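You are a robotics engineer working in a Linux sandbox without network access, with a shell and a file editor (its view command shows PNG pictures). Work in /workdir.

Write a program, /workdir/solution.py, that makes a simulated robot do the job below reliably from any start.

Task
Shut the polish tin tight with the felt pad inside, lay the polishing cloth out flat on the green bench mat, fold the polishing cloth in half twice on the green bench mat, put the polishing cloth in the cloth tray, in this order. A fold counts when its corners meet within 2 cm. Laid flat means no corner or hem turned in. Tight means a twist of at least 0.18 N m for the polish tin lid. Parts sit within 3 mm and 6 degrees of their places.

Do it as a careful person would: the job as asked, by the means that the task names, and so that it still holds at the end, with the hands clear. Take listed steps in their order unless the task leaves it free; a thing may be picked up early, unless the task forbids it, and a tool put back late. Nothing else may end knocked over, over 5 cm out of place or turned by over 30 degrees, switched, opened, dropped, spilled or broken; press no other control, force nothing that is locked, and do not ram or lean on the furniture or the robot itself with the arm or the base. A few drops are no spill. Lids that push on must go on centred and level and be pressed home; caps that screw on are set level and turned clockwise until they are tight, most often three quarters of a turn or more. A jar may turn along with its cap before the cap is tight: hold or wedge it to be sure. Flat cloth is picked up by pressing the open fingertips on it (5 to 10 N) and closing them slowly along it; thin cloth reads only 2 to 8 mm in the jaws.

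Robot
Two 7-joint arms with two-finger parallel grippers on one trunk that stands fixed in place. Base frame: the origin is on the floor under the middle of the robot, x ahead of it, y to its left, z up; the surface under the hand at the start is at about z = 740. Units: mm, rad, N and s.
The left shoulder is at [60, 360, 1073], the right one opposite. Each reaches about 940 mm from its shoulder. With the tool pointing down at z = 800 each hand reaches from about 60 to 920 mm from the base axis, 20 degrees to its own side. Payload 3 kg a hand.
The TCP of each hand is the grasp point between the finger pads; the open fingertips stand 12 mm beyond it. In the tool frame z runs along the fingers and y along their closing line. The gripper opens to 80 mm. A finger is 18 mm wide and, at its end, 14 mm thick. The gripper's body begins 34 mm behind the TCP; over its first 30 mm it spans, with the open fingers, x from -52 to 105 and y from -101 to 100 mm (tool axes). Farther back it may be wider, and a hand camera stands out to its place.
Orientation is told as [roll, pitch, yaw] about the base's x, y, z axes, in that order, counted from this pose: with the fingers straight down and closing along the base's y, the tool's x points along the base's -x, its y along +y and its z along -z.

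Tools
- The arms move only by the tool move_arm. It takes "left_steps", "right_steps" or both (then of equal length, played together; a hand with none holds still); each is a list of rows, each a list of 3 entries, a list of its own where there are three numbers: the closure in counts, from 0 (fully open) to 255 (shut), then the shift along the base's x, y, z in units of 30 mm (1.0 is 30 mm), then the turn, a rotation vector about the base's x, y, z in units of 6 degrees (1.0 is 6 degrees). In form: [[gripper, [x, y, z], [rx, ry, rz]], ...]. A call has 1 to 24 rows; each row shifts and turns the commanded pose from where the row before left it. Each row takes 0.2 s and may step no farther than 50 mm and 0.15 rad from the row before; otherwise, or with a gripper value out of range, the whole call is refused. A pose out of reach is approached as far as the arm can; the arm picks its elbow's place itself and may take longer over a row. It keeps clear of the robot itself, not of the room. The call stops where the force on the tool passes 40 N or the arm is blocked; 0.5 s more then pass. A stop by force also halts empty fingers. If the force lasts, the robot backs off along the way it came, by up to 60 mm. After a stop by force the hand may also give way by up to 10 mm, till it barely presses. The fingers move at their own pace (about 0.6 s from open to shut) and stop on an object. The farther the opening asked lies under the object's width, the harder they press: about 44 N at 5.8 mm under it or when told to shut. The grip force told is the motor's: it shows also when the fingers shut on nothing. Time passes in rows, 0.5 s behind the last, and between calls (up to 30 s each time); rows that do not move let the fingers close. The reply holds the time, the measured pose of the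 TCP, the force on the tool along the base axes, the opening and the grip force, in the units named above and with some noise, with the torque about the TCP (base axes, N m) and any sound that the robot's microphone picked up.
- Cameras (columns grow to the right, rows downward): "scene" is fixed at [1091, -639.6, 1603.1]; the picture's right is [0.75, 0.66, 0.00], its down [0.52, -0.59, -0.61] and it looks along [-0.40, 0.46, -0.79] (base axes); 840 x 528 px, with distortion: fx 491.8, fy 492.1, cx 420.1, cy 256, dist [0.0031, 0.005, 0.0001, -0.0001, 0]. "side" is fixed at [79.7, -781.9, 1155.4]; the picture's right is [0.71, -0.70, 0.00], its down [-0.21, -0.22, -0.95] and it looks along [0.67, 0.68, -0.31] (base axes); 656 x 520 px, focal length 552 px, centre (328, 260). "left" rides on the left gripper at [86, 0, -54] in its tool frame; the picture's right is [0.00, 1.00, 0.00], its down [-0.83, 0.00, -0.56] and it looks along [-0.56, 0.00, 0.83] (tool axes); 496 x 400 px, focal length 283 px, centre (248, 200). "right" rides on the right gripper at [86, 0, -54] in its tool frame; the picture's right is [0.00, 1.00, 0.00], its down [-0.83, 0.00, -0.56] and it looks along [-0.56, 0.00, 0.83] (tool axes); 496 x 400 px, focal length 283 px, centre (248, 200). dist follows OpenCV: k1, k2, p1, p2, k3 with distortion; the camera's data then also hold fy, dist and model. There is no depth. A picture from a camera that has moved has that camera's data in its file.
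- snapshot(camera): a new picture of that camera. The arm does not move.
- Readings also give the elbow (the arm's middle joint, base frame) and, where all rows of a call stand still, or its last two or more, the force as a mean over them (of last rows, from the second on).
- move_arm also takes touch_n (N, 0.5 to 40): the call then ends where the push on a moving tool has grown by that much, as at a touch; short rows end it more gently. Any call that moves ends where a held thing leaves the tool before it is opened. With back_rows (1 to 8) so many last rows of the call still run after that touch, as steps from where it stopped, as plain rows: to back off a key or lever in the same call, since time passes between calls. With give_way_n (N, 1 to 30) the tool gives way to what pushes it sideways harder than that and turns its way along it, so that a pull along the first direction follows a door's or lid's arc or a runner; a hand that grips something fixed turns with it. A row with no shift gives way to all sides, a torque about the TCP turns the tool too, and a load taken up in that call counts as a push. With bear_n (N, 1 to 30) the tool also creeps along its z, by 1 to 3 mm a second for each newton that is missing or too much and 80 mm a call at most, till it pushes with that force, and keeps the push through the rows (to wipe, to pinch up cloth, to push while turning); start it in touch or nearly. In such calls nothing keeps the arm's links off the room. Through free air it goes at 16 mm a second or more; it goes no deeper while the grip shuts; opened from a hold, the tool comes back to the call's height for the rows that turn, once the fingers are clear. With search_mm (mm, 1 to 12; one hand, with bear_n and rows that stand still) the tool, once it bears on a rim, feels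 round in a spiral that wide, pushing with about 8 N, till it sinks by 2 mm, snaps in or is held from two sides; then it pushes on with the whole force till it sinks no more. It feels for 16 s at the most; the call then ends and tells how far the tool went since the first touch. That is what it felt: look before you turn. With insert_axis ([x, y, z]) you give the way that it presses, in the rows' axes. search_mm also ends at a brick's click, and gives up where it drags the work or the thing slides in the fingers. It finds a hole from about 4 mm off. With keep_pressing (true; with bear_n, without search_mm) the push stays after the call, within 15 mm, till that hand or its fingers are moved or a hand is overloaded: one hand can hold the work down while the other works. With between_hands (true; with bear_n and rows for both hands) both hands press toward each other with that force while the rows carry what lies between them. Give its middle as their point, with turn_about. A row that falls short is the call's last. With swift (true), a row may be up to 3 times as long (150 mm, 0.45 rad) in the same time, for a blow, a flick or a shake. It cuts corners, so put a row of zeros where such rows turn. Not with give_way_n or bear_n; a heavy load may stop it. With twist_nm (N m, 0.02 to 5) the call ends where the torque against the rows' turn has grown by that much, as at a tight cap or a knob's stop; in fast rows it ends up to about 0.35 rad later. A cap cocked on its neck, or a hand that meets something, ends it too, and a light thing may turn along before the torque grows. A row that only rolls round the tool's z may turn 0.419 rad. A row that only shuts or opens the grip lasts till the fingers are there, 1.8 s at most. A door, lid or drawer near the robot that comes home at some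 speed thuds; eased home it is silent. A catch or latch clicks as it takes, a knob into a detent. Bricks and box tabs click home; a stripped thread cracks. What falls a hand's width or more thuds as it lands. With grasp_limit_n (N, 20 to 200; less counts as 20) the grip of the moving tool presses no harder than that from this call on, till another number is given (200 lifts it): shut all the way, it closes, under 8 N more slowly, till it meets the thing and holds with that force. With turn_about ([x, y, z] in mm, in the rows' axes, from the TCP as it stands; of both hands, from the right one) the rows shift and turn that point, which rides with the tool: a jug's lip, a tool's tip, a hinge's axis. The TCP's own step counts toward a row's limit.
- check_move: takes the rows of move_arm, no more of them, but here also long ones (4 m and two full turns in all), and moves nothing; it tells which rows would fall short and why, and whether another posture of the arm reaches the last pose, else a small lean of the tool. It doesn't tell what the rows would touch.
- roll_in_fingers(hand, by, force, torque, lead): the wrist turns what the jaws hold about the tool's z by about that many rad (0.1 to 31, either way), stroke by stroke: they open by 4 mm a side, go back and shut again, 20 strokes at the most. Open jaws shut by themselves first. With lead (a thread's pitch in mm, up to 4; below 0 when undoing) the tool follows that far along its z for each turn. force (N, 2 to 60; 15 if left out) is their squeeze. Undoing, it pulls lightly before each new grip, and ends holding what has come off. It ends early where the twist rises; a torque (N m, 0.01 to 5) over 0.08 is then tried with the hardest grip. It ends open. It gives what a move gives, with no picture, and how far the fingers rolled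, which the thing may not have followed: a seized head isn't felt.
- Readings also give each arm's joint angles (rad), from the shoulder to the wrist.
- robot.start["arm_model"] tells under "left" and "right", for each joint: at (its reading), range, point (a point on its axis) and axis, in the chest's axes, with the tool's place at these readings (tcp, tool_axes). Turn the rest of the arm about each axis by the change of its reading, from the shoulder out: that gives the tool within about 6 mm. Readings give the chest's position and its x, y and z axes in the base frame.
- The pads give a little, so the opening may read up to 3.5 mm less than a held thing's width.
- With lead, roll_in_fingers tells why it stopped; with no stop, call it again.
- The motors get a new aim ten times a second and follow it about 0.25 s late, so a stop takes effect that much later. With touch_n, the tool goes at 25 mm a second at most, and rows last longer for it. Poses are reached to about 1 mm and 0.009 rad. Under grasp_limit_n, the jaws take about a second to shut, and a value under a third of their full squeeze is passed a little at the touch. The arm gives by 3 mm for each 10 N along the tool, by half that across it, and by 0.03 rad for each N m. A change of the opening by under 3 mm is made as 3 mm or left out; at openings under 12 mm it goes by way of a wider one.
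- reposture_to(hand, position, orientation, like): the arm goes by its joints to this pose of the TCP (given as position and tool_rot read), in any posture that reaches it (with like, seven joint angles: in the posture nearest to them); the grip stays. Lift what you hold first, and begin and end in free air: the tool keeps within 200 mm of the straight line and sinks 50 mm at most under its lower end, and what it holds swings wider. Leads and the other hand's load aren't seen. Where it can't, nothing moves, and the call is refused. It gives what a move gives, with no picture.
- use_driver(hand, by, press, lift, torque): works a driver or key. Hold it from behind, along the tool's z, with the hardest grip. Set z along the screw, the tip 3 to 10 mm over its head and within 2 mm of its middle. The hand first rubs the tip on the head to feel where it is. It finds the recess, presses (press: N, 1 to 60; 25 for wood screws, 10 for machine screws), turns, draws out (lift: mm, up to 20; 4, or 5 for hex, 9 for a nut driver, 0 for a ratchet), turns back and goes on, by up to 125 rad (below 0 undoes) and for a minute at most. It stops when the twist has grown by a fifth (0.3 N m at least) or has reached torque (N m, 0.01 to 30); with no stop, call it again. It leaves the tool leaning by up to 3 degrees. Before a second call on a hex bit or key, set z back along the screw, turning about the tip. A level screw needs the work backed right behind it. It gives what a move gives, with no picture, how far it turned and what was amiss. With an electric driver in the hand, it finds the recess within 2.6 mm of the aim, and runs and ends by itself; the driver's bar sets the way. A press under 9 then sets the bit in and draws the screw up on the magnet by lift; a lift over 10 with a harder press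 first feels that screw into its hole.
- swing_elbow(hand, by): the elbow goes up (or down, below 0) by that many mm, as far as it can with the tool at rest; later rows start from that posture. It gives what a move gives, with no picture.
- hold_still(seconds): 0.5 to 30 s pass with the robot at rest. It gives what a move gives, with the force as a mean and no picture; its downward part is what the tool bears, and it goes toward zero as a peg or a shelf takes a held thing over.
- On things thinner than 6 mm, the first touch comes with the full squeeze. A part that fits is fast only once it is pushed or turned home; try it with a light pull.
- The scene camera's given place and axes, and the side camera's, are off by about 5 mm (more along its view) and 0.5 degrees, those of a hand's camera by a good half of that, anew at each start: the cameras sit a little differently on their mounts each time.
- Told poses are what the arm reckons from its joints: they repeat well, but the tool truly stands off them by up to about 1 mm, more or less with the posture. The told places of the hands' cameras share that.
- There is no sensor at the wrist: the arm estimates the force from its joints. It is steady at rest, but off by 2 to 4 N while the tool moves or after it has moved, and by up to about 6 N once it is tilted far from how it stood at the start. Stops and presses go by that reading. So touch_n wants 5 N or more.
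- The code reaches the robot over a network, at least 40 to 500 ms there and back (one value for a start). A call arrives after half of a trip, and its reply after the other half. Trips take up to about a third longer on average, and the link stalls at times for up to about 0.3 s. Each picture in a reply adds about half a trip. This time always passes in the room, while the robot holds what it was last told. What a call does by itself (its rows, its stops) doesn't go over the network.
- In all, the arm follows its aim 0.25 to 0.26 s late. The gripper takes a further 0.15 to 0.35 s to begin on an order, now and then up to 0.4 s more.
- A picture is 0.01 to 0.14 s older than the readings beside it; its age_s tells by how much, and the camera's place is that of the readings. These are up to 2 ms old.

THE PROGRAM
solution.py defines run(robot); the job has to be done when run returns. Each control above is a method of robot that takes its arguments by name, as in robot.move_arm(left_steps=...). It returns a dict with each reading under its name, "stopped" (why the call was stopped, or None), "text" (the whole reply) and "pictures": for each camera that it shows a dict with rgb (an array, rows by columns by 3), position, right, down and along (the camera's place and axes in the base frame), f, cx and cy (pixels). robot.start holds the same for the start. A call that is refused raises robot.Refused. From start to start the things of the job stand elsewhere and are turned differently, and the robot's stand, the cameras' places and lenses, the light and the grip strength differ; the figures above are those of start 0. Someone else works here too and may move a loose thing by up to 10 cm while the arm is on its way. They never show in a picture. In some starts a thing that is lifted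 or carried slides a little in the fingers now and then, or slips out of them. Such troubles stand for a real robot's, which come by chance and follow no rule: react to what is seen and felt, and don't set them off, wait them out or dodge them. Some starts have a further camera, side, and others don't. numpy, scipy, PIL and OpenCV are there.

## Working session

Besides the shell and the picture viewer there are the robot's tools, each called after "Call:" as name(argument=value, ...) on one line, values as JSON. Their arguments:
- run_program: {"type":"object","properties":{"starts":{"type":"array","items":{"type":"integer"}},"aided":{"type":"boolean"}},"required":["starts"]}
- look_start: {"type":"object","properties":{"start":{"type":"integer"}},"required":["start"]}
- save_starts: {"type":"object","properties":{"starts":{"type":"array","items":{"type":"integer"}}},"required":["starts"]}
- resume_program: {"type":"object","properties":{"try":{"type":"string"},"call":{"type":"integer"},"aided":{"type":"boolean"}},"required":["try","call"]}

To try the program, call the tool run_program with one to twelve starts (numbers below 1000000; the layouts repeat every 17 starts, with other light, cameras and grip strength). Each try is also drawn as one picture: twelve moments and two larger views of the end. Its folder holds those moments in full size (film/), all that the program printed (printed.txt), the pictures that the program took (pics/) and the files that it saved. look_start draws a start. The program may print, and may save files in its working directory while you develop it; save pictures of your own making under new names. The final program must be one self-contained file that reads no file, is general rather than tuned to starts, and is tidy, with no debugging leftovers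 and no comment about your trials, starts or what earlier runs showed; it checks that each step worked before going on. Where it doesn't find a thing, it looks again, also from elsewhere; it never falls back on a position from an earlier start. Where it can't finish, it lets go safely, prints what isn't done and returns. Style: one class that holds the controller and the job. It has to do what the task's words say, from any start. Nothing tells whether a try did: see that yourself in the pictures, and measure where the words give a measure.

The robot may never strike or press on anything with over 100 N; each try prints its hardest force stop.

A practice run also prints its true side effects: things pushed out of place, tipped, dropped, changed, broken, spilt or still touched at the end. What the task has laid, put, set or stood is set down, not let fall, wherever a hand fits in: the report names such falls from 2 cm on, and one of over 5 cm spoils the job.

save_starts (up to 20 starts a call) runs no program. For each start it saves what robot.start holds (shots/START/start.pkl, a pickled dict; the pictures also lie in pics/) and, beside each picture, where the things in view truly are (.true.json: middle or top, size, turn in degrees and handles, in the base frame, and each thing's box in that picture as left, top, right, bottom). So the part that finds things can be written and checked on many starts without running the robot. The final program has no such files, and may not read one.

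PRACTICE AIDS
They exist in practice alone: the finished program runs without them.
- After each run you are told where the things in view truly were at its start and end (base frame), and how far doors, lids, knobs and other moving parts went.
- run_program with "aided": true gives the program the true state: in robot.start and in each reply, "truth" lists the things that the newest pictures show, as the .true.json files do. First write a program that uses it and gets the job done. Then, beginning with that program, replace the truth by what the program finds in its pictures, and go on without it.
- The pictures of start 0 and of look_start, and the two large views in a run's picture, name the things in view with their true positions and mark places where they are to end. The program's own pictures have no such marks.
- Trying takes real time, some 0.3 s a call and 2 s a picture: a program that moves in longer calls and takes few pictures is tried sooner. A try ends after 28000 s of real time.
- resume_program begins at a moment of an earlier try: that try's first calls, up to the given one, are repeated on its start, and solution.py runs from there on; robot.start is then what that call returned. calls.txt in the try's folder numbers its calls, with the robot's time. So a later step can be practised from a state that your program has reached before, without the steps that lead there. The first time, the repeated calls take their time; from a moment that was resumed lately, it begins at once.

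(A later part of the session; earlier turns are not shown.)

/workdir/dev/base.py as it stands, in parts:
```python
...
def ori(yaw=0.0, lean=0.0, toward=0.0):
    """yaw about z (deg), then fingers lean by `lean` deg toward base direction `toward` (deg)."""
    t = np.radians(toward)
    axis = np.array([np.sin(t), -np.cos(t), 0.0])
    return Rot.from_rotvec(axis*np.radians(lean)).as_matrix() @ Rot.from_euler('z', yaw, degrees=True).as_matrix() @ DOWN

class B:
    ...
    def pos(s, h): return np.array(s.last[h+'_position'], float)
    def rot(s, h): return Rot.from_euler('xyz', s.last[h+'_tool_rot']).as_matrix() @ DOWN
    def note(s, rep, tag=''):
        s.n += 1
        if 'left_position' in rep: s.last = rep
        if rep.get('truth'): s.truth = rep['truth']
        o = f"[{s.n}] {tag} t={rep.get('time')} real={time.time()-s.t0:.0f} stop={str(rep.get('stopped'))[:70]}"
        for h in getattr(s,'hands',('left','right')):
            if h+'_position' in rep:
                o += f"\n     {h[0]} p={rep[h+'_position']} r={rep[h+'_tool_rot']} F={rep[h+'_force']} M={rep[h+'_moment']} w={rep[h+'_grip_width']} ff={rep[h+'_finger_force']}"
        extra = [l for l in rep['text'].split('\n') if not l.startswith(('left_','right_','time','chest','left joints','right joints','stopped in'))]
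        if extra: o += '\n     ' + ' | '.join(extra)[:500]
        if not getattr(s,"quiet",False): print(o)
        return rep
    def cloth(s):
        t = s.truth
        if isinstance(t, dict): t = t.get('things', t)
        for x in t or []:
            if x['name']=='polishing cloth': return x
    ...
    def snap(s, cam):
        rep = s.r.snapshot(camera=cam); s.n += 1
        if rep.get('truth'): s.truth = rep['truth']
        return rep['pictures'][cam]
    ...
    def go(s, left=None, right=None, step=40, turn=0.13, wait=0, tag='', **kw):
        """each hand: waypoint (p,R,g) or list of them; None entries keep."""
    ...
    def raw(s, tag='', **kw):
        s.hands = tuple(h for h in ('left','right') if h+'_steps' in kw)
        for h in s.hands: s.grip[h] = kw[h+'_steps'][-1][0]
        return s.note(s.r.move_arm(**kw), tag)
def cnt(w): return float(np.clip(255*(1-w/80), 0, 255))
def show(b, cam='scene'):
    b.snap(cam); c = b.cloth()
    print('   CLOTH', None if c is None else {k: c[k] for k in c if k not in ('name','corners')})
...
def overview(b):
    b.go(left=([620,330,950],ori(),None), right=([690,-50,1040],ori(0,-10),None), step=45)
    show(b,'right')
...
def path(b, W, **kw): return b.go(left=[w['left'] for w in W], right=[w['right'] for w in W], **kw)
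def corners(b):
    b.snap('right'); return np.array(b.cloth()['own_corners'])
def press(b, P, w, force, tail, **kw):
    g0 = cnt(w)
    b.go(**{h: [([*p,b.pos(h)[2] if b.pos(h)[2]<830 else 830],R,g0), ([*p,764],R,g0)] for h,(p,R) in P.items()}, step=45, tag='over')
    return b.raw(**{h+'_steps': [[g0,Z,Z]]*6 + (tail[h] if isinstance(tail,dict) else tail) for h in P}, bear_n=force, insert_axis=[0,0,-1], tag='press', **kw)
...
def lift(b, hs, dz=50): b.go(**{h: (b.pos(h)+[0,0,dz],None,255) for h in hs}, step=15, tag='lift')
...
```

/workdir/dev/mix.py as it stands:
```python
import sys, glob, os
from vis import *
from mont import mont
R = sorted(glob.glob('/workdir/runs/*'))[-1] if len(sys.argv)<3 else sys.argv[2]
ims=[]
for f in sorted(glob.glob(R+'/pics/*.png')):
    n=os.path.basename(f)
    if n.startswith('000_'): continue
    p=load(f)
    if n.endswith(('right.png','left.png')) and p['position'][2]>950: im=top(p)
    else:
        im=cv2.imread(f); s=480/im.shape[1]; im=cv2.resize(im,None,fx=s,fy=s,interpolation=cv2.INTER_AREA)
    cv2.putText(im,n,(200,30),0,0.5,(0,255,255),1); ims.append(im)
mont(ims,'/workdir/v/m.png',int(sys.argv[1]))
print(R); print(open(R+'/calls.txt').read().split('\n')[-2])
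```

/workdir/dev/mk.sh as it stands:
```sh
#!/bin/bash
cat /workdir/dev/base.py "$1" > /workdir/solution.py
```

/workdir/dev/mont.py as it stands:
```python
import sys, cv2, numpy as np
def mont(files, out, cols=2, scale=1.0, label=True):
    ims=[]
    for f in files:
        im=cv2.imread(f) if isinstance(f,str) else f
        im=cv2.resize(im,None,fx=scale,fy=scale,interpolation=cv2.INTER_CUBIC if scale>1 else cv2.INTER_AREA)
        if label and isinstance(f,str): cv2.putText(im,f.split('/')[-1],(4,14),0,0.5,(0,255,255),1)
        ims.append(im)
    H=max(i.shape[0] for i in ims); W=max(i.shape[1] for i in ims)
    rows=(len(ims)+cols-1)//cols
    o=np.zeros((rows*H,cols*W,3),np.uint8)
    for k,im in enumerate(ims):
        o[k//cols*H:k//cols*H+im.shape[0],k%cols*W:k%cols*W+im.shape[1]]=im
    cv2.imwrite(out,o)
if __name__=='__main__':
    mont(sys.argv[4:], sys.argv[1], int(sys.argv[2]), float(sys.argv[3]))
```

View /workdir/v/m.png

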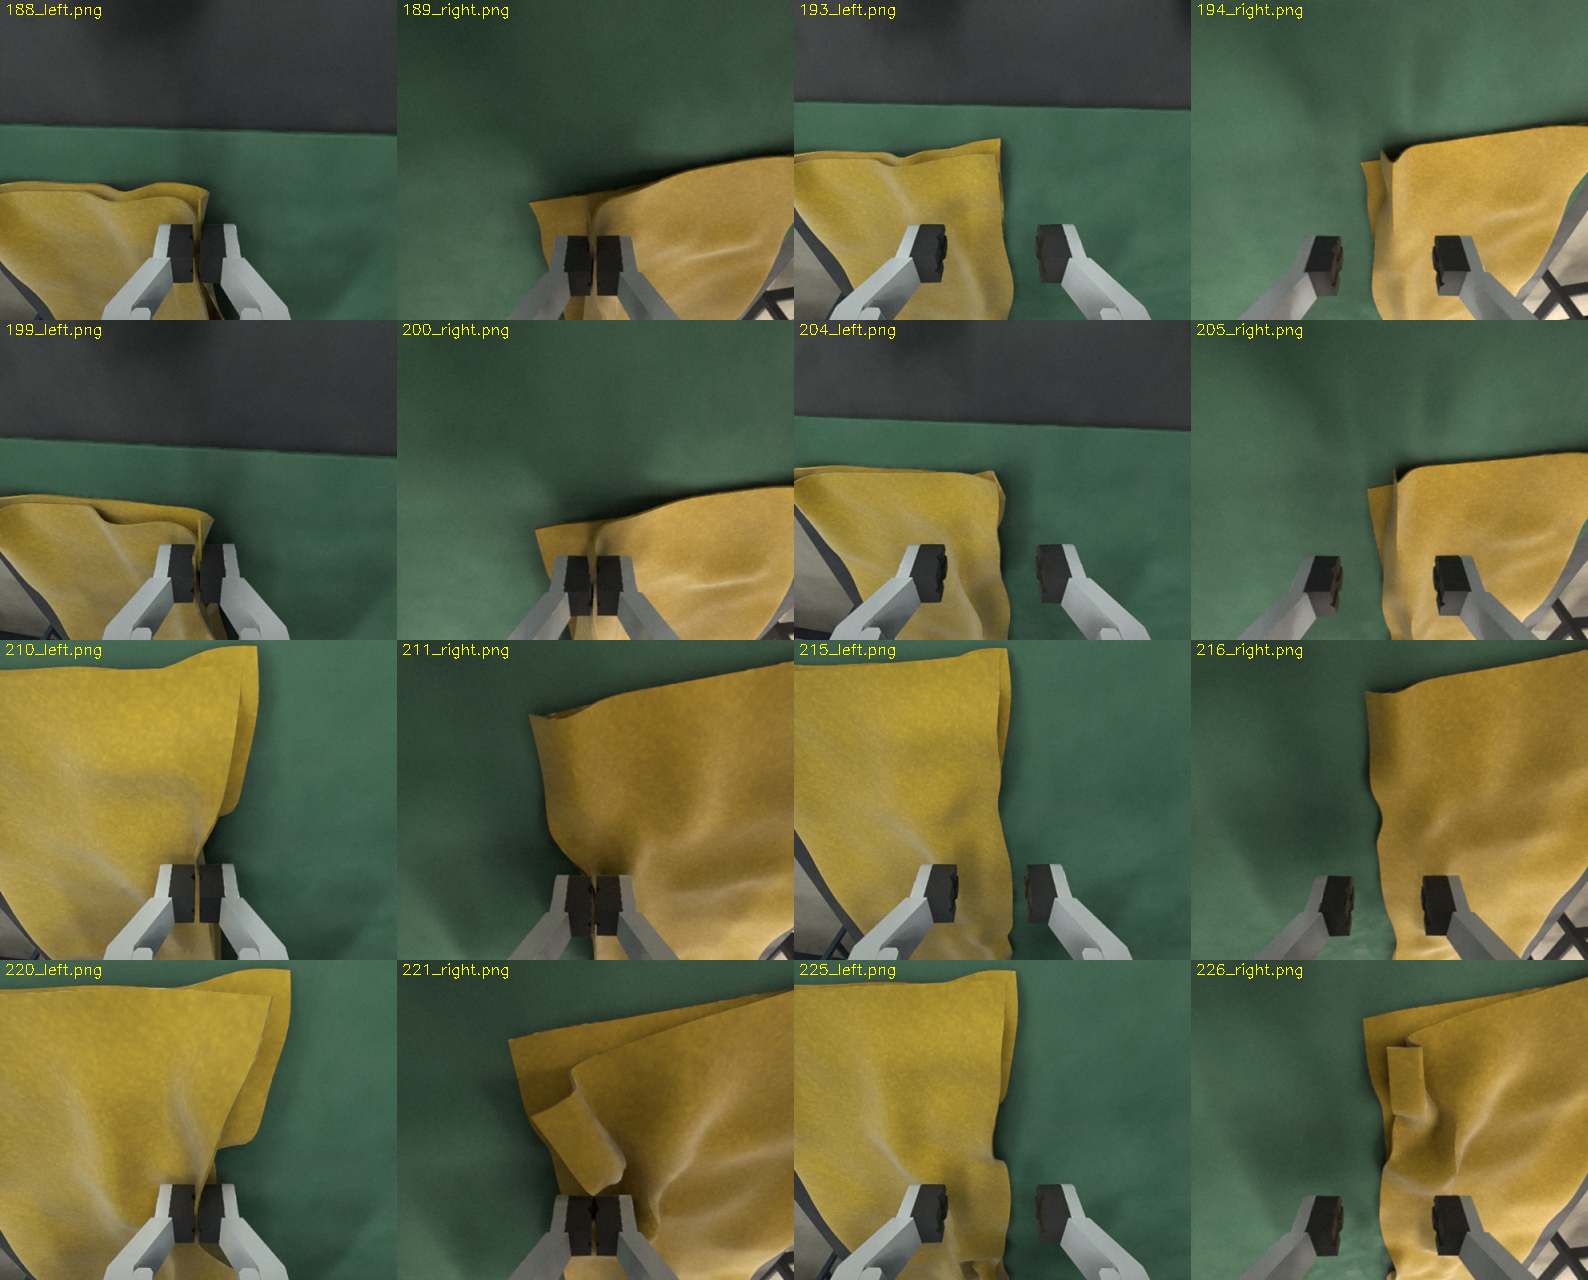

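```bash
cd /workdir/dev; cat > e20.py <<'EOF'
def run(robot):
    b = B(robot); b.quiet=True
    print(corners(b).tolist())
    # shut fingers, bulldoze along -x
    for tl, tr, x0l, x0r, dist in [(0,-10,760,770,45)]:
        P = {'left': ([x0l,130], ori(-90,tl,180)), 'right': ([x0r,-175], ori(90,tr,180))}
        rep = press(b, P, 0, 8, [[255,Z,Z]]*3)
        print([(rep[h+'_position'], rep[h+'_force']) for h in P])
        for k in range(4):
            rep = b.raw(**{h+'_steps': [[255,[-4/30,0,0],Z]]*3 for h in P}, bear_n=8, insert_axis=[0,0,-1])
            b.snap('left'); b.snap('right')
            print([(rep[h+'_position'], rep[h+'_force']) for h in P], b.cloth()['own_corners'])
EOF
./mk.sh e20.py
```

```text
(no output)
```

Call:
resume_program(try="runs/016_start0", call=141, aided=true)

```text
start 0: the program ran to its end; ended at 271 s after 15 calls; force stops 0; side effects: polish cloth is still touched; picture: runs/022_start0/film.png
truly, at the start (base frame, mm): polish tin middle [675.0, 250.0, 760.0], turned -78.0 degrees; felt pad middle [795.0, 379.0, 746.0], turned -65.0 degrees; polish tin lid middle [816.0, 239.0, 746.0], turned -101.0 degrees; polishing cloth middle [765.0, -29.0, 759.0], its own corners [[660.0, 30.0, 745.0], [696.0, -147.0, 745.0], [853.0, -97.0, 745.0], [822.0, 87.0, 745.0]], 33% lying open; green bench mat top [765.0, -50.0, 744.0], turned -90.0 degrees; cloth tray top [765.0, -415.0, 744.0], turned -90.0 degrees; cloth tray middle [765.0, -415.0, 755.0], turned -90.0 degrees
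truly, at the end (base frame, mm): polish tin middle [675.0, 250.0, 760.0], turned -78.0 degrees; felt pad middle [795.0, 379.0, 746.0], turned -65.0 degrees; polish tin lid middle [816.0, 239.0, 746.0], turned -101.0 degrees; polishing cloth middle [650.0, -27.0, 748.0], its own corners [[694.0, 147.0, 745.0], [703.0, -186.0, 746.0], [709.0, -193.0, 749.0], [697.0, 139.0, 758.0]], 49% lying open; green bench mat top [765.0, -50.0, 744.0], turned -90.0 degrees; cloth tray top [765.0, -415.0, 744.0], turned -90.0 degrees; cloth tray middle [765.0, -415.0, 755.0], turned -90.0 degrees
[[726.0, 152.0, 745.0], [735.0, -189.0, 745.0], [737.0, -194.0, 747.0], [714.0, 144.0, 748.0]]
[([760.1, 129.9, 756.3], [-2.4, -0.2, 7.0]), ([769.7, -174.9, 758.9], [-1.8, 0.5, 8.0])]
[([751.6, 130.0, 756.4], [6.6, -0.6, 6.6]), ([761.0, -174.9, 759.0], [6.5, 2.1, 6.2])] [[726.0, 152.0, 745.0], [735.0, -189.0, 745.0], [737.0, -194.0, 747.0], [714.0, 144.0, 748.0]]
[([740.4, 130.4, 756.4], [7.7, -1.3, 8.6]), ([749.7, -175.0, 758.9], [8.2, 0.6, 7.2])] [[725.0, 152.0, 745.0], [735.0, -189.0, 745.0], [736.0, -194.0, 747.0], [714.0, 144.0, 749.0]]
[([727.8, 130.5, 756.3], [7.5, -0.4, 6.0]), ([738.0, -174.8, 758.8], [8.1, 0.7, 7.4])] [[714.0, 150.0, 745.0], [718.0, -188.0, 745.0], [723.0, -194.0, 750.0], [705.0, 143.0, 753.0]]
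[([715.4, 130.2, 756.5], [7.5, 0.0, 8.5]), ([725.8, -175.4, 758.9], [8.7, 0.8, 10.1])] [[694.0, 147.0, 745.0], [703.0, -186.0, 746.0], [709.0, -193.0, 749.0], [697.0, 139.0, 758.0]]
```

```bash
cd /workdir/dev; R=$(ls -d ../runs/* | tail -1); python3 mont.py ../v/m.png 4 0.8 $(ls $R/pics/*.png | tail -8)
```

```text
(no output)
```

View /workdir/v/m.png

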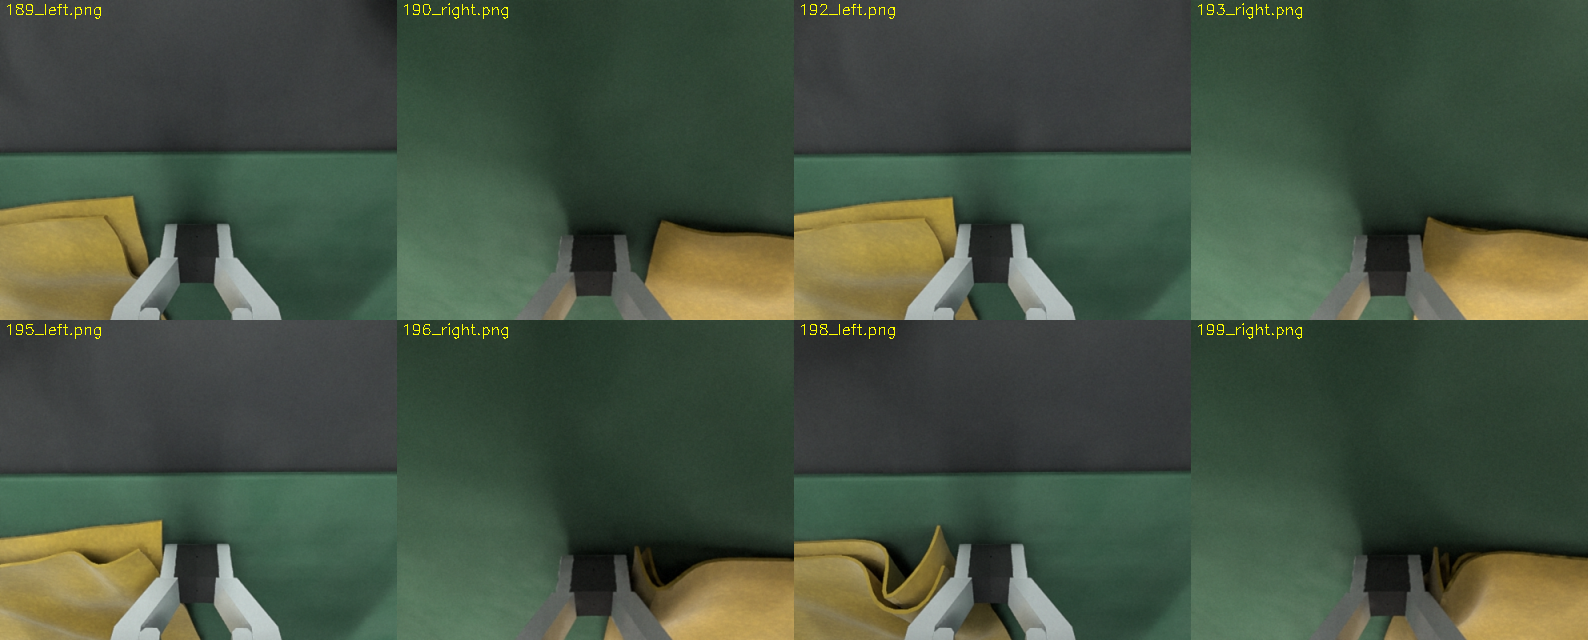

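```bash
cd /workdir/dev; cat > e21.py <<'EOF'
def run(robot):
    b = B(robot)
    c = corners(b); x = c[:,0].mean()
    yl, yr = (c[0,1]+c[3,1])/2-16, (c[1,1]+c[2,1])/2+16
    P = {'left': ([x,yl],ori(-90)), 'right': ([x,yr],ori(-90))}
    press(b, P, 54, 8, [[255,Z,Z]])
    half=(yl-yr)/2; yc=(yl+yr)/2
    def both(x, y, z, phi, lean=0):
        e = np.array([-np.sin(np.radians(phi)), np.cos(np.radians(phi)), 0])*half; p = np.array([x,y,z])
        return dict(left=(p+e, ori(-90+phi), None), right=(p-e, ori(-90+phi, lean), None))
    path(b,[both(x,yc,850,0), both(x,yc,960,0)], step=25)
    path(b,[both(x+(733-x)*a, yc+(70-yc)*a, 960, 90*a, 24*a) for a in np.linspace(0,1,7)[1:]], step=25, wait=3)
    show(b,'side')
    path(b,[both(733,70,945,90,24), both(733,50,922,90,24), both(733,-15,855,90,24)], step=20)
    show(b,'side')
    path(b,[both(733,-80,790,90,23), both(733,-115,769,90,22)], step=20)
    show(b,'side')
    b.go(left=(None,None,cnt(20)), right=(None,None,cnt(20)), wait=1)
    b.go(left=(b.pos('left')+[0,0,70],None,None), right=(b.pos('right')+[0,0,70],None,None))
    overview(b)
EOF
./mk.sh e21.py
```

```text
(no output)
```

Call:
resume_program(try="runs/015_start0", call=126, aided=true)

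```text
start 0: the program ran to its end; ended at 262 s after 15 calls; force stops 0; side effects: none; picture: runs/023_start0/film.png
truly, at the start (base frame, mm): polish tin middle [675.0, 250.0, 760.0], turned -78.0 degrees; felt pad middle [795.0, 379.0, 746.0], turned -65.0 degrees; polish tin lid middle [816.0, 239.0, 746.0], turned -101.0 degrees; polishing cloth middle [765.0, -29.0, 759.0], its own corners [[660.0, 30.0, 745.0], [696.0, -147.0, 745.0], [853.0, -97.0, 745.0], [822.0, 87.0, 745.0]], 33% lying open; green bench mat top [765.0, -50.0, 744.0], turned -90.0 degrees; cloth tray top [765.0, -415.0, 744.0], turned -90.0 degrees; cloth tray middle [765.0, -415.0, 755.0], turned -90.0 degrees
truly, at the end (base frame, mm): polish tin middle [675.0, 250.0, 760.0], turned -78.0 degrees; felt pad middle [795.0, 379.0, 746.0], turned -65.0 degrees; polish tin lid middle [816.0, 239.0, 746.0], turned -101.0 degrees; polishing cloth middle [742.0, -30.0, 756.0], its own corners [[569.0, 44.0, 745.0], [882.0, -75.0, 745.0], [901.0, -63.0, 746.0], [587.0, 46.0, 749.0]], 31% lying open; green bench mat top [765.0, -50.0, 744.0], turned -90.0 degrees; cloth tray top [765.0, -415.0, 744.0], turned -90.0 degrees
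52.4, -51.8, 959.4] r=[0.149, -0.208, -0.63] F=[1.8, 2.0, -0.5] M=[-0.2, 0.37, -0.04] w=2.2 ff=44.8
     right hand out of reach, approached as far as the arm can: row 12 (row 12: the arm is stretched; short by 19.0 mm and 0.087 rad)
   CLOTH {'centre': [735.0, 26.0, 876.0], 'top_z': 966.0, 'own_corners': [[572.0, 102.0, 800.0], [860.0, -72.0, 796.0], [882.0, -64.0, 801.0], [602.0, 116.0, 821.0]], 'lies_open': 0.14}
[8]  t=253.2 real=51 stop=None
     l p=[597.0, 108.3, 957.9] r=[0.0, 0.003, -0.45] F=[-0.1, 0.0, 0.9] M=[-0.05, -0.08, 0.09] w=1.6 ff=43.9
     r p=[851.5, -50.6, 959.8] r=[0.15, -0.207, -0.623] F=[1.2, 0.8, -0.9] M=[0.02, 0.24, -0.07] w=2.2 ff=43.6
     right hand out of reach, approached as far as the arm can: row 1 (row 1: the arm is stretched; short by 17.0 mm and 0.087 rad)
   CLOTH {'centre': [735.0, 26.0, 874.0], 'top_z': 966.0, 'own_corners': [[575.0, 105.0, 797.0], [865.0, -67.0, 796.0], [886.0, -59.0, 801.0], [600.0, 109.0, 819.0]], 'lies_open': 0.15}
[10]  t=256.2 real=58 stop=None
     l p=[587.3, 2.0, 863.1] r=[0.0, 0.0, -0.195] F=[0.4, -0.6, 1.5] M=[0.0, 0.08, 0.04] w=1.6 ff=44.3
     r p=[873.1, -68.9, 855.8] r=[0.075, -0.344, -0.251] F=[1.0, 0.9, 0.1] M=[-0.15, 0.21, -0.01] w=2.2 ff=43.9
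     left hand out of reach, approached as far as the arm can: row 8 (row 8: the arm would meet the other arm; short by 13.0 mm and 0.017 rad)
   CLOTH {'centre': [741.0, -26.0, 786.0], 'top_z': 863.0, 'own_corners': [[569.0, 46.0, 745.0], [882.0, -77.0, 747.0], [902.0, -62.0, 745.0], [588.0, 48.0, 749.0]], 'lies_open': 0.24}
[12]  t=257.8 real=62 stop=None
     l p=[587.3, 2.3, 862.9] r=[0.0, 0.0, -0.195] F=[0.3, -0.6, 0.9] M=[-0.02, 0.08, 0.11] w=19.6 ff=0.2
     r p=[872.8, -69.2, 855.1] r=[0.074, -0.344, -0.243] F=[1.1, 1.5, 1.3] M=[-0.25, 0.29, -0.05] w=20.2 ff=0.1
[13]  t=259.0 real=63 stop=None
     l p=[587.5, 2.3, 933.4] r=[0.0, 0.0, -0.195] F=[0.0, -0.4, 0.5] M=[0.04, -0.05, -0.04] w=19.6 ff=0.1
     r p=[872.5, -69.0, 925.1] r=[0.074, -0.344, -0.243] F=[-0.7, -0.3, 1.6] M=[0.04, 0.16, -0.06] w=20.2 ff=0.1
[14]  t=261.4 real=64 stop=None
     l p=[620.3, 330.9, 949.8] r=[0.003, 0.003, -0.002] F=[0.0, -0.4, 0.4] M=[0.02, -0.17, 0.05] w=19.6 ff=0.1
     r p=[689.5, -49.7, 1040.7] r=[-0.005, 0.176, 0.0] F=[0.1, 1.6, 0.5] M=[-0.06, 0.17, 0.1] w=20.2 ff=0.0
   CLOTH {'centre': [742.0, -30.0, 756.0], 'top_z': 788.0, 'own_corners': [[569.0, 44.0, 745.0], [882.0, -75.0, 745.0], [901.0, -63.0, 746.0], [587.0, 46.0, 749.0]], 'lies_open': 0.31}
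```

```bash
cd /workdir/dev; python3 mix.py 3
```

```text
/workdir/runs/023_start0
141 261.5 s snapshot
```

View /workdir/v/m.png

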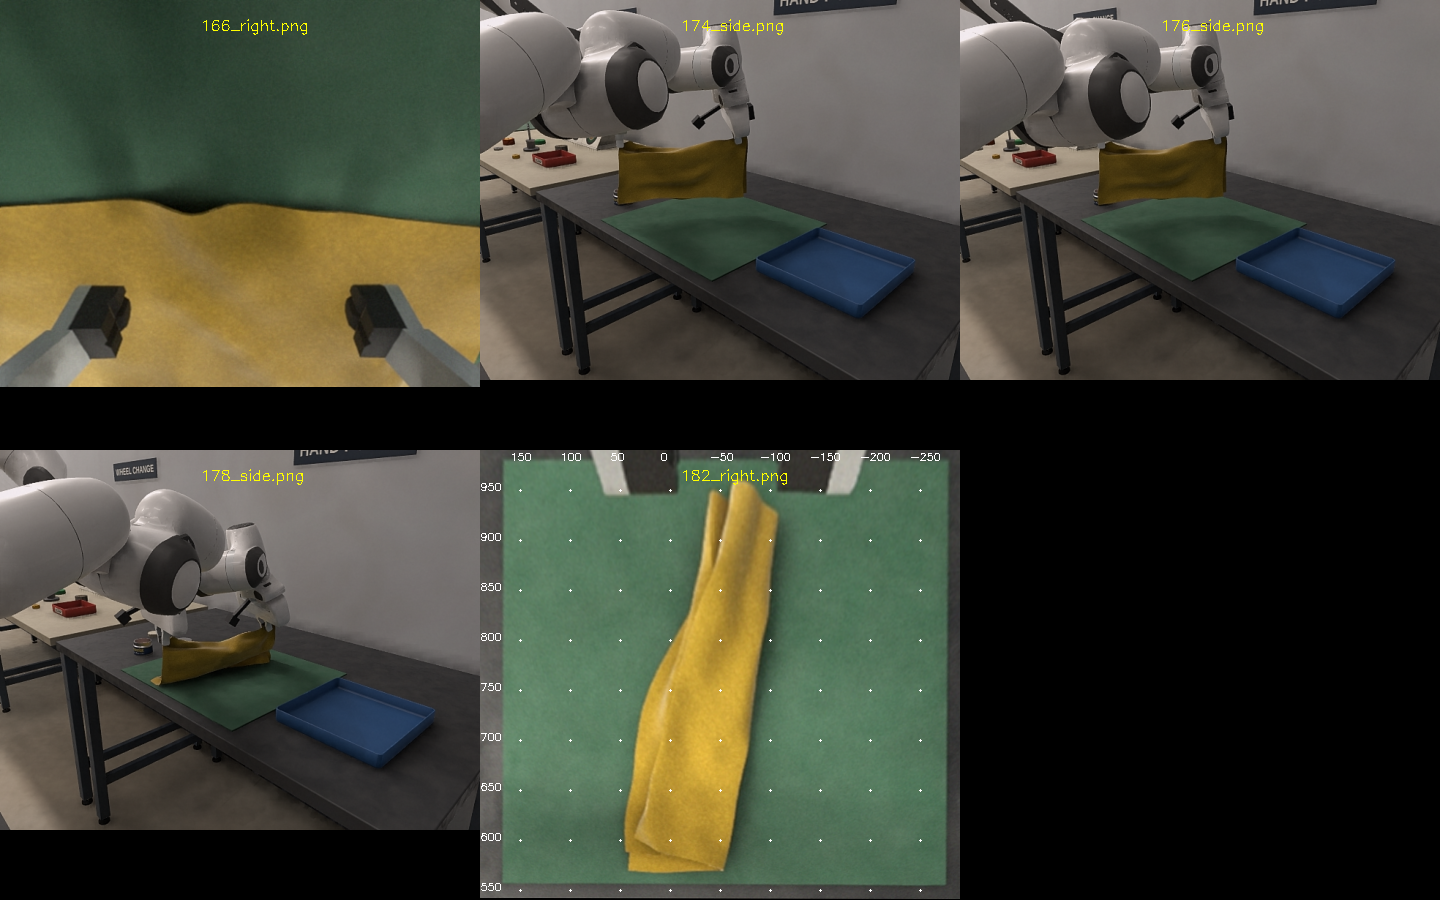

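```bash
cd /workdir/dev; cat >> base.py <<'EOF'
def chk(b, **T):
    rows = {}
    for h, W in T.items():
        p, R = b.pos(h), b.rot(h); rr = []
        for q, Q in W:
            rr.append([128, ((np.array(q)-p)/30).tolist(), (Rot.from_matrix(Q@R.T).as_rotvec()/np.radians(6)).tolist()]); p, R = np.array(q,float), Q
        rows[h+'_steps'] = rr
    return b.r.check_move(**rows)
def u2(a): return np.array([np.cos(np.radians(a)), np.sin(np.radians(a)), 0.])
EOF
cat > e22.py <<'EOF'
def run(robot):
    b = B(robot); first=True
    for psi in (0,30,45,60):
      c = np.array([765,-50,0]) - u2(-psi)*150; n = u2(90-psi)
      for name, yl, ll, yr, lr in [('par0',0,0,0,0),('par12',0,12,0,12),('par24',0,24,0,24),('Ldiag R24',45,0,0,24),('Ldiag R40',45,0,0,40),('Rdiag L24',0,24,-45,0),('Rdiag L40',0,40,-45,0)]:
        RL = ori(-90-psi+yl, ll, 270-psi); RR = ori(90-psi+yr, lr, 90-psi)
        L = [(c+n*200+[0,0,900], ori(-60)), (c+n*200+[0,0,800], RL), (c+n*73+[0,0,760], RL)]
        R = [(c-n*200+[0,0,900], ori(30)), (c-n*200+[0,0,800], RR), (c-n*73+[0,0,760], RR)]
        rep = chk(b, left=L, right=R)
        if first: print(rep); first=False
        print(psi, name, rep['text'][:330].replace('\n',' | '))
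EOF
./mk.sh e22.py
```

```text
(no output)
```

Call:
run_program(starts=[0], aided=true)

```text
start 0: the program ran to its end; ended at 2 s after 28 calls; force stops 0; side effects: none; picture: runs/024_start0/film.png
truly, at the start (base frame, mm): polish tin middle [675.0, 250.0, 760.0], turned -78.0 degrees; felt pad middle [795.0, 379.0, 746.0], turned -65.0 degrees; polish tin lid middle [816.0, 239.0, 746.0], turned -101.0 degrees; polishing cloth middle [765.0, -29.0, 759.0], its own corners [[660.0, 30.0, 745.0], [696.0, -147.0, 745.0], [853.0, -97.0, 745.0], [822.0, 87.0, 745.0]], 33% lying open; green bench mat top [765.0, -50.0, 744.0], turned -90.0 degrees; cloth tray top [765.0, -415.0, 744.0], turned -90.0 degrees; cloth tray middle [765.0, -415.0, 755.0], turned -90.0 degrees
truly, at the end (base frame, mm): polish tin middle [675.0, 250.0, 760.0], turned -78.0 degrees; felt pad middle [795.0, 379.0, 746.0], turned -65.0 degrees; polish tin lid middle [816.0, 239.0, 746.0], turned -101.0 degrees; polishing cloth middle [765.0, -29.0, 759.0], its own corners [[660.0, 30.0, 745.0], [696.0, -147.0, 745.0], [853.0, -97.0, 745.0], [822.0, 87.0, 745.0]], 33% lying open; green bench mat top [765.0, -50.0, 744.0], turned -90.0 degrees; cloth tray top [765.0, -415.0, 744.0], turned -90.0 degrees; cloth tray middle [765.0, -415.0, 755.0], turned -90.0 degrees
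w': -90.0, 'tilt': 0, 'foot_top_z': [740.0, 770.0]}], 'pictures': {}}
0 par0 every row is in reach
0 par12 every row is in reach
0 par24 every row is in reach
0 Ldiag R24 every row is in reach
0 Ldiag R40 every row is in reach
0 Rdiag L24 every row is in reach
0 Rdiag L40 every row is in reach
30 par0 every row is in reach
30 par12 every row is in reach
30 par24 every row is in reach
30 Ldiag R24 every row is in reach
30 Ldiag R40 every row is in reach
30 Rdiag L24 every row is in reach
30 Rdiag L40 every row is in reach
45 par0 every row is in reach
45 par12 every row is in reach
45 par24 left hand would fall short: row 2 (row 2: the arm is stretched; short by 4.0 mm and 0.035 rad; another posture of the arm reaches the last pose)
45 Ldiag R24 every row is in reach
45 Ldiag R40 every row is in reach
45 Rdiag L24 left hand would fall short: row 2 (row 2: the arm is stretched; short by 4.0 mm and 0.035 rad; another posture of the arm reaches the last pose)
45 Rdiag L40 left hand would fall short: row 2, 3 (row 2: the arm is stretched; short by 26.0 mm and 0.384 rad; another posture of the arm reaches the last pose)
60 par0 left hand would fall short: row 1, 2, 3 (row 1: the arm is stretched; short by 21.0 mm and 0.07 rad; another posture of the arm reaches the last pose) | right hand would fall short: row 3 (row 3: the arm would meet the other arm; short by 24.0 mm and 0.0 rad; another posture of the arm reaches the last pose)
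60 par12 left hand would fall short: row 1, 2, 3 (row 1: the arm is stretched; short by 21.0 mm and 0.07 rad; another posture of the arm reaches the last pose)
60 par24 left hand would fall short: row 1, 2, 3 (row 1: the arm is stretched; short by 21.0 mm and 0.07 rad; another posture of the arm reaches the last pose)
60 Ldiag R24 left hand would fall short: row 1, 2 (row 1: the arm is stretched; short by 21.0 mm and 0.07 rad; another posture of the arm reaches the last pose)
60 Ldiag R40 left hand would fall short: row 1, 2 (row 1: the arm is stretched; short by 21.0 mm and 0.07 rad; another posture of the arm reaches the last pose)
60 Rdiag L24 left hand would fall short: row 1, 2, 3 (row 1: the arm is stretched; short by 21.0 mm and 0.07 rad; another posture of the arm reaches the last pose)
60 Rdiag L40 left hand would fall short: row 1, 2, 3 (row 1: the arm is stretched; short by 21.0 mm and 0.07 rad; no clear posture reaches the last pose from here; it does with the tool turned by [-0.07, -0.454, 0.244] rad about the base axes)
```

```bash
cd /workdir; R=$(ls -d runs/* | tail -1); cat $R/printed.txt
```

```text
{'stopped': None, 'text': 'every row is in reach', 'every row is in reach': '', 'truth': [{'name': 'polish tin', 'centre': [675.0, 250.0, 760.0], 'size': [56.0, 56.0, 40.0], 'yaw': -78.0, 'tilt': 0, 'foot_top_z': [740.0, 780.0]}, {'name': 'felt pad', 'centre': [795.0, 379.0, 746.0], 'size': [42.0, 42.0, 12.0], 'yaw': -65.0, 'tilt': 0, 'foot_top_z': [740.0, 752.0]}, {'name': 'polish tin lid', 'centre': [816.0, 239.0, 746.0], 'size': [58.0, 58.0, 12.0], 'yaw': -101.0, 'tilt': 0, 'foot_top_z': [740.0, 752.0]}, {'name': 'polishing cloth', 'centre': [765.0, -29.0, 759.0], 'corners': [[660.0, 30.0, 745.0], [696.0, -147.0, 745.0], [876.0, -73.0, 768.0], [822.0, 87.0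, 745.0]], 'top_z': 794.0, 'own_corners': [[660.0, 30.0, 745.0], [696.0, -147.0, 745.0], [853.0, -97.0, 745.0], [822.0, 87.0, 745.0]], 'lies_open': 0.33}, {'name': 'green bench mat', 'top': [765.0, -50.0, 744.0], 'size': [430.0, 410.0], 'yaw': -90.0}, {'name': 'cloth tray', 'top': [765.0, -415.0, 744.0], 'size': [229.0, 229.0], 'yaw': -90.0}, {'name': 'cloth tray', 'centre': [765.0, -415.0, 755.0], 'size': [235.0, 235.0, 30.0], 'yaw': -90.0, 'tilt': 0, 'foot_top_z': [740.0, 770.0]}], 'pictures': {}}
0 par0 every row is in reach
0 par12 every row is in reach
0 par24 every row is in reach
0 Ldiag R24 every row is in reach
0 Ldiag R40 every row is in reach
0 Rdiag L24 every row is in reach
0 Rdiag L40 every row is in reach
30 par0 every row is in reach
30 par12 every row is in reach
30 par24 every row is in reach
30 Ldiag R24 every row is in reach
30 Ldiag R40 every row is in reach
30 Rdiag L24 every row is in reach
30 Rdiag L40 every row is in reach
45 par0 every row is in reach
45 par12 every row is in reach
45 par24 left hand would fall short: row 2 (row 2: the arm is stretched; short by 4.0 mm and 0.035 rad; another posture of the arm reaches the last pose)
45 Ldiag R24 every row is in reach
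45 Ldiag R40 every row is in reach
45 Rdiag L24 left hand would fall short: row 2 (row 2: the arm is stretched; short by 4.0 mm and 0.035 rad; another posture of the arm reaches the last pose)
45 Rdiag L40 left hand would fall short: row 2, 3 (row 2: the arm is stretched; short by 26.0 mm and 0.384 rad; another posture of the arm reaches the last pose)
60 par0 left hand would fall short: row 1, 2, 3 (row 1: the arm is stretched; short by 21.0 mm and 0.07 rad; another posture of the arm reaches the last pose) | right hand would fall short: row 3 (row 3: the arm would meet the other arm; short by 24.0 mm and 0.0 rad; another posture of the arm reaches the last pose)
60 par12 left hand would fall short: row 1, 2, 3 (row 1: the arm is stretched; short by 21.0 mm and 0.07 rad; another posture of the arm reaches the last pose)
60 par24 left hand would fall short: row 1, 2, 3 (row 1: the arm is stretched; short by 21.0 mm and 0.07 rad; another posture of the arm reaches the last pose)
60 Ldiag R24 left hand would fall short: row 1, 2 (row 1: the arm is stretched; short by 21.0 mm and 0.07 rad; another posture of the arm reaches the last pose)
60 Ldiag R40 left hand would fall short: row 1, 2 (row 1: the arm is stretched; short by 21.0 mm and 0.07 rad; another posture of the arm reaches the last pose)
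60 Rdiag L24 left hand would fall short: row 1, 2, 3 (row 1: the arm is stretched; short by 21.0 mm and 0.07 rad; another posture of the arm reaches the last pose)
60 Rdiag L40 left hand would fall short: row 1, 2, 3 (row 1: the arm is stretched; short by 21.0 mm and 0.07 rad; no clear posture reaches the last pose from here; it does with the tool turned by [-0.07, -0.454, 0.244] rad about the base axes)
```

```bash
cd /workdir/dev; cat >> base.py <<'EOF'
def nip(b, T, s=18, w=64, force=6, **kw):
    """T: hand -> (corner xy, inward deg, lean); camera outward"""
    P = {}
    for h,(c,a,lean) in T.items():
        R = ori(a, lean, a)
        P[h] = (np.array(c,float)[:2]+u2(a)[:2]*s-R[:2,2]*12, R)
    return press(b, P, w, force, [[255,Z,Z]], **kw)
EOF
cat > e23.py <<'EOF'
def run(robot):
    b = B(robot); b.quiet=True
    c = corners(b); print(c.tolist())
    for s, w, T in [(18,64,{'left': ([724,149],-135,0), 'right': ([736,-192],135,0)}),
                    (24,78,{'left': ([724,149],-135,0), 'right': ([736,-192],135,0)}),
                    (18,64,{'left': ([570,138],-45,0), 'right': ([570,-205],45,0)})]:
        b.go(**{h: (b.pos(h)*[1,1,0]+[0,0,850],ori(T[h][1]/2),None) for h in T})
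        b.go(**{h: ([*T[h][0],850],ori(T[h][1]),None) for h in T}, wait=2)
        rep = nip(b, T, s, w)
        st = [(rep[h+'_position'], rep[h+'_force'], rep[h+'_grip_width']) for h in T]
        lift(b, T, 35)
        b.snap('left'); b.snap('right')
        print(s, w, st, [(b.last[h+'_grip_width'], b.last[h+'_finger_force']) for h in T], b.cloth()['own_corners'])
        b.go(**{h: (b.pos(h)*[1,1,0]+[0,0,764],None,None) for h in T}, step=15)
        b.go(**{h: (None,None,cnt(w)) for h in T}, wait=2)
        b.go(**{h: (b.pos(h)+[0,0,45],None,None) for h in T})
        b.snap('left'); b.snap('right')
        print('    ', b.cloth()['own_corners'], b.last['time'])
EOF
./mk.sh e23.py
```

```text
(no output)
```

Call:
resume_program(try="runs/016_start0", call=141, aided=true)

```text
start 0: the program ran to its end; ended at 314 s after 37 calls; force stops 1, the hardest at 40 N; side effects: none; picture: runs/025_start0/film.png
truly, at the start (base frame, mm): polish tin middle [675.0, 250.0, 760.0], turned -78.0 degrees; felt pad middle [795.0, 379.0, 746.0], turned -65.0 degrees; polish tin lid middle [816.0, 239.0, 746.0], turned -101.0 degrees; polishing cloth middle [765.0, -29.0, 759.0], its own corners [[660.0, 30.0, 745.0], [696.0, -147.0, 745.0], [853.0, -97.0, 745.0], [822.0, 87.0, 745.0]], 33% lying open; green bench mat top [765.0, -50.0, 744.0], turned -90.0 degrees; cloth tray top [765.0, -415.0, 744.0], turned -90.0 degrees; cloth tray middle [765.0, -415.0, 755.0], turned -90.0 degrees
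truly, at the end (base frame, mm): polish tin middle [675.0, 250.0, 760.0], turned -78.0 degrees; felt pad middle [795.0, 379.0, 746.0], turned -65.0 degrees; polish tin lid middle [816.0, 239.0, 746.0], turned -101.0 degrees; polishing cloth middle [647.0, -18.0, 748.0], its own corners [[722.0, 159.0, 745.0], [731.0, -178.0, 745.0], [734.0, -174.0, 746.0], [697.0, 159.0, 747.0]], 49% lying open; green bench mat top [765.0, -50.0, 744.0], turned -90.0 degrees; cloth tray top [765.0, -415.0, 744.0], turned -90.0 degrees; cloth tray middle [765.0, -415.0, 755.0], turned -90.0 degrees
[[726.0, 152.0, 745.0], [735.0, -189.0, 745.0], [737.0, -194.0, 747.0], [714.0, 144.0, 748.0]]
18 64 [([711.6, 135.5, 758.1], [0.4, -1.1, 3.1], 5.5), ([723.1, -178.5, 756.8], [-0.1, 1.2, 2.0], 13.0)] [(2.9, 43.8), (3.4, 4.9)] [[727.0, 149.0, 782.0], [722.0, -177.0, 782.0], [728.0, -185.0, 780.0], [713.0, 137.0, 799.0]]
     [[723.0, 155.0, 745.0], [736.0, -174.0, 745.0], [737.0, -187.0, 745.0], [726.0, 139.0, 763.0]] 275.2
24 78 [([707.7, 131.1, 758.7], [0.9, -1.5, 5.3], 4.0), ([718.3, -174.8, 756.6], [-1.2, -0.1, 5.3], 1.8)] [(4.0, 8.1), (1.8, 44.3)] [[728.0, 152.0, 784.0], [713.0, -170.0, 778.0], [712.0, -169.0, 795.0], [718.0, 146.0, 794.0]]
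     [[725.0, 159.0, 748.0], [735.0, -170.0, 762.0], [744.0, -162.0, 767.0], [716.0, 155.0, 759.0]] 295.0
18 64 [([583.5, 126.0, 756.4], [1.0, 0.2, 6.1], 3.1), ([582.7, -192.0, 756.7], [-1.1, 1.4, 7.4], 1.9)] [(3.0, 6.7), (1.9, 44.3)] [[721.0, 160.0, 745.0], [730.0, -178.0, 745.0], [733.0, -174.0, 747.0], [693.0, 159.0, 746.0]]
     [[722.0, 159.0, 745.0], [731.0, -178.0, 745.0], [734.0, -174.0, 746.0], [697.0, 159.0, 747.0]] 314.2
```

```bash
cd /workdir/dev; R=$(ls -d ../runs/* | tail -1); python3 mont.py ../v/m.png 4 0.8 $(ls $R/pics/*.png | tail -12); cat $R/printed.txt
```

```text
[[726.0, 152.0, 745.0], [735.0, -189.0, 745.0], [737.0, -194.0, 747.0], [714.0, 144.0, 748.0]]
18 64 [([711.6, 135.5, 758.1], [0.4, -1.1, 3.1], 5.5), ([723.1, -178.5, 756.8], [-0.1, 1.2, 2.0], 13.0)] [(2.9, 43.8), (3.4, 4.9)] [[727.0, 149.0, 782.0], [722.0, -177.0, 782.0], [728.0, -185.0, 780.0], [713.0, 137.0, 799.0]]
     [[723.0, 155.0, 745.0], [736.0, -174.0, 745.0], [737.0, -187.0, 745.0], [726.0, 139.0, 763.0]] 275.2
24 78 [([707.7, 131.1, 758.7], [0.9, -1.5, 5.3], 4.0), ([718.3, -174.8, 756.6], [-1.2, -0.1, 5.3], 1.8)] [(4.0, 8.1), (1.8, 44.3)] [[728.0, 152.0, 784.0], [713.0, -170.0, 778.0], [712.0, -169.0, 795.0], [718.0, 146.0, 794.0]]
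     [[725.0, 159.0, 748.0], [735.0, -170.0, 762.0], [744.0, -162.0, 767.0], [716.0, 155.0, 759.0]] 295.0
18 64 [([583.5, 126.0, 756.4], [1.0, 0.2, 6.1], 3.1), ([582.7, -192.0, 756.7], [-1.1, 1.4, 7.4], 1.9)] [(3.0, 6.7), (1.9, 44.3)] [[721.0, 160.0, 745.0], [730.0, -178.0, 745.0], [733.0, -174.0, 747.0], [693.0, 159.0, 746.0]]
     [[722.0, 159.0, 745.0], [731.0, -178.0, 745.0], [734.0, -174.0, 746.0], [697.0, 159.0, 747.0]] 314.2
```

View /workdir/v/m.png

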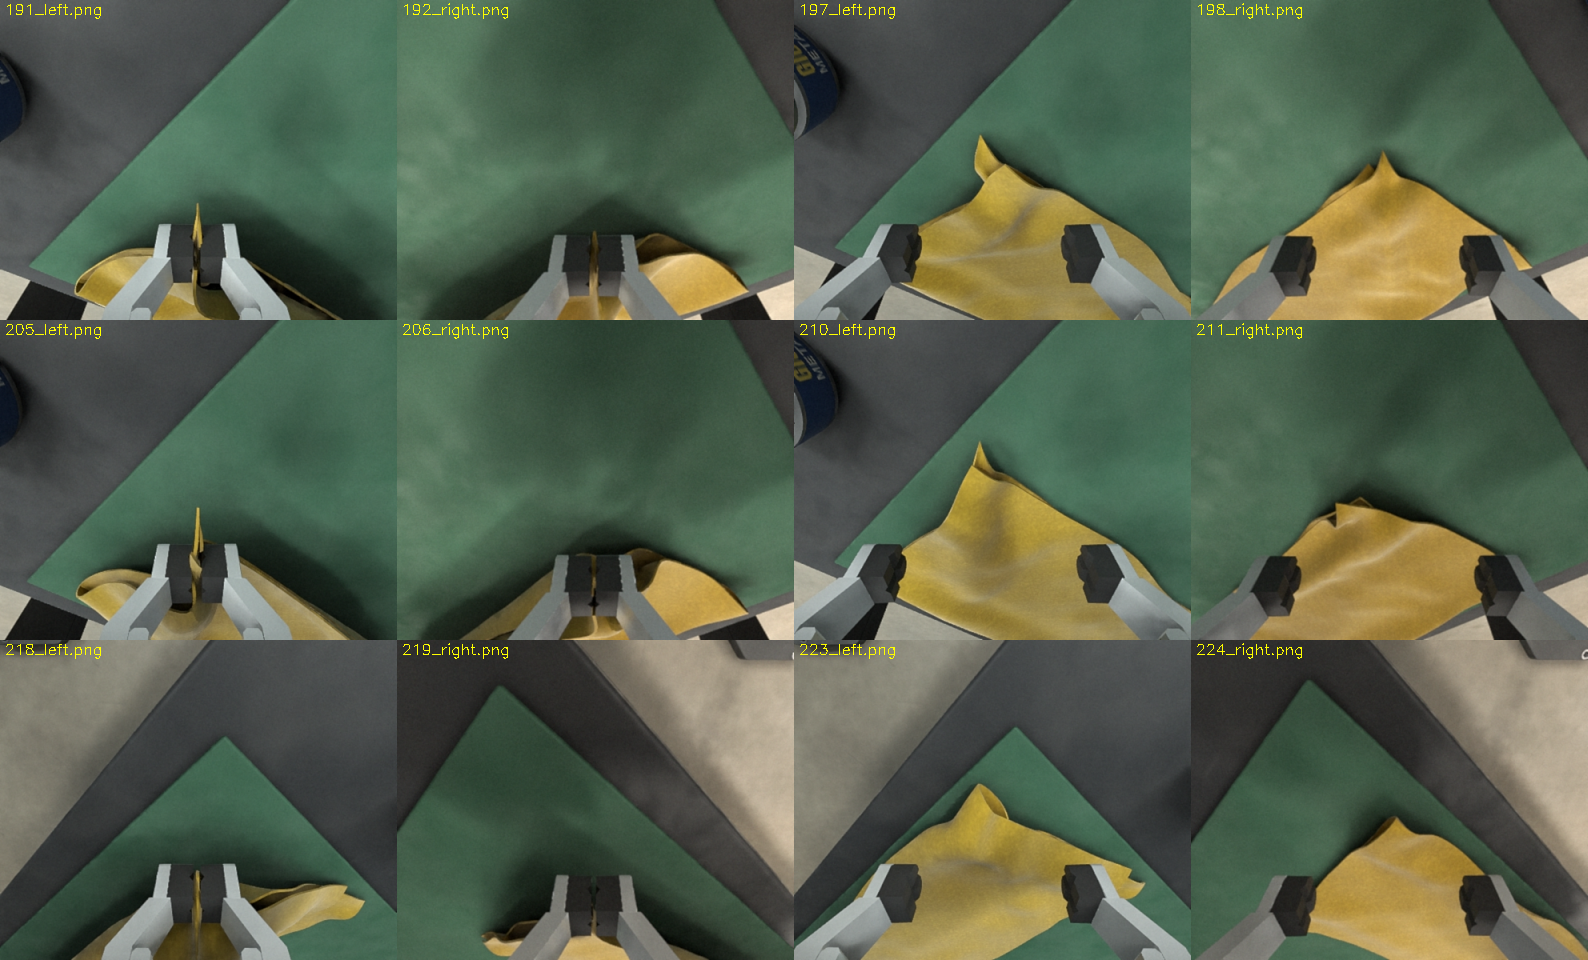

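```bash
cd /workdir; tail -40 runs/025_start0/calls.txt; ls runs/025_start0
```

```text
139 255.2 s move_arm
140 258.4 s move_arm
141 258.5 s snapshot
142 258.7 s snapshot
143 261.3 s move_arm
144 265.1 s move_arm
145 266.8 s move_arm
146 269.7 s move_arm
147 270.9 s move_arm
148 271.0 s snapshot
149 271.2 s snapshot
150 272.2 s move_arm
151 274.2 s move_arm
152 275.2 s move_arm
153 275.3 s snapshot
154 275.4 s snapshot
155 278.1 s move_arm
156 281.1 s move_arm
157 282.4 s move_arm
158 289.3 s move_arm
159 290.4 s move_arm
160 290.5 s snapshot
161 290.7 s snapshot
162 291.7 s move_arm
163 293.9 s move_arm
164 295.0 s move_arm
165 295.1 s snapshot
166 295.2 s snapshot
167 299.1 s move_arm
168 300.9 s move_arm
169 302.0 s move_arm
170 308.8 s move_arm
171 310.0 s move_arm
172 310.1 s snapshot
173 310.2 s snapshot
174 311.2 s move_arm
175 313.2 s move_arm
176 314.2 s move_arm
177 314.3 s snapshot
178 314.4 s snapshot
calls.txt
film
film.png
pics
printed.txt
solution.py
```

```bash
cd /workdir/dev; sed -i 's/if not getattr(s,"quiet",False): print(o)/if not getattr(s,"quiet",False) or rep.get("stopped") or "out of reach" in rep["text"]: print(o)/' base.py; cat > e22.py <<'EOF'
def run(robot):
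    b = B(robot)
    for psi, c in ((0,[590,-50]),(45,[640,60]),(60,[640,80]),(90,[650,132])):
      c = np.array([*c,0.]); n = u2(90-psi)
      aL, aR = -psi-45, -psi+45
      for name, dl, ll, dr, lr in [('diag0',0,0,0,0),('diag12',0,12,0,12),('diag24',0,24,0,24),('L diag0, R par 25',0,0,45,25),('L diag20, R par 25',0,20,45,25),('R diag20, L par 20',-45,20,0,20),('par12',-45,12,45,12),('par20',-45,20,45,20),('half20',-22,20,22,20),('L diag10, R 90',0,10,90,10),('R diag10, L 90',-90,10,0,10)]:
        RL = ori(aL+dl, ll, aL+dl); RR = ori(aR+dr, lr, aR+dr)
        L = [([640,200,850], ori((aL+dl)/2)), (c+n*100+[0,40,800], RL), (c+n*72+[0,0,770]-RL[:,2]*12, RL)]
        R = [([600,-150,850], ori((aR+dr)/2)), (c-n*140+[0,-100,800], RR), (c-n*72+[0,0,770]-RR[:,2]*12, RR)]
        rep = chk(b, left=L, right=R)
        print(psi, name, rep['text'][:330].replace('\n',' | ').replace('another posture of the arm reaches the last pose','AP'))
EOF
./mk.sh e22.py
```

```text
(no output)
```

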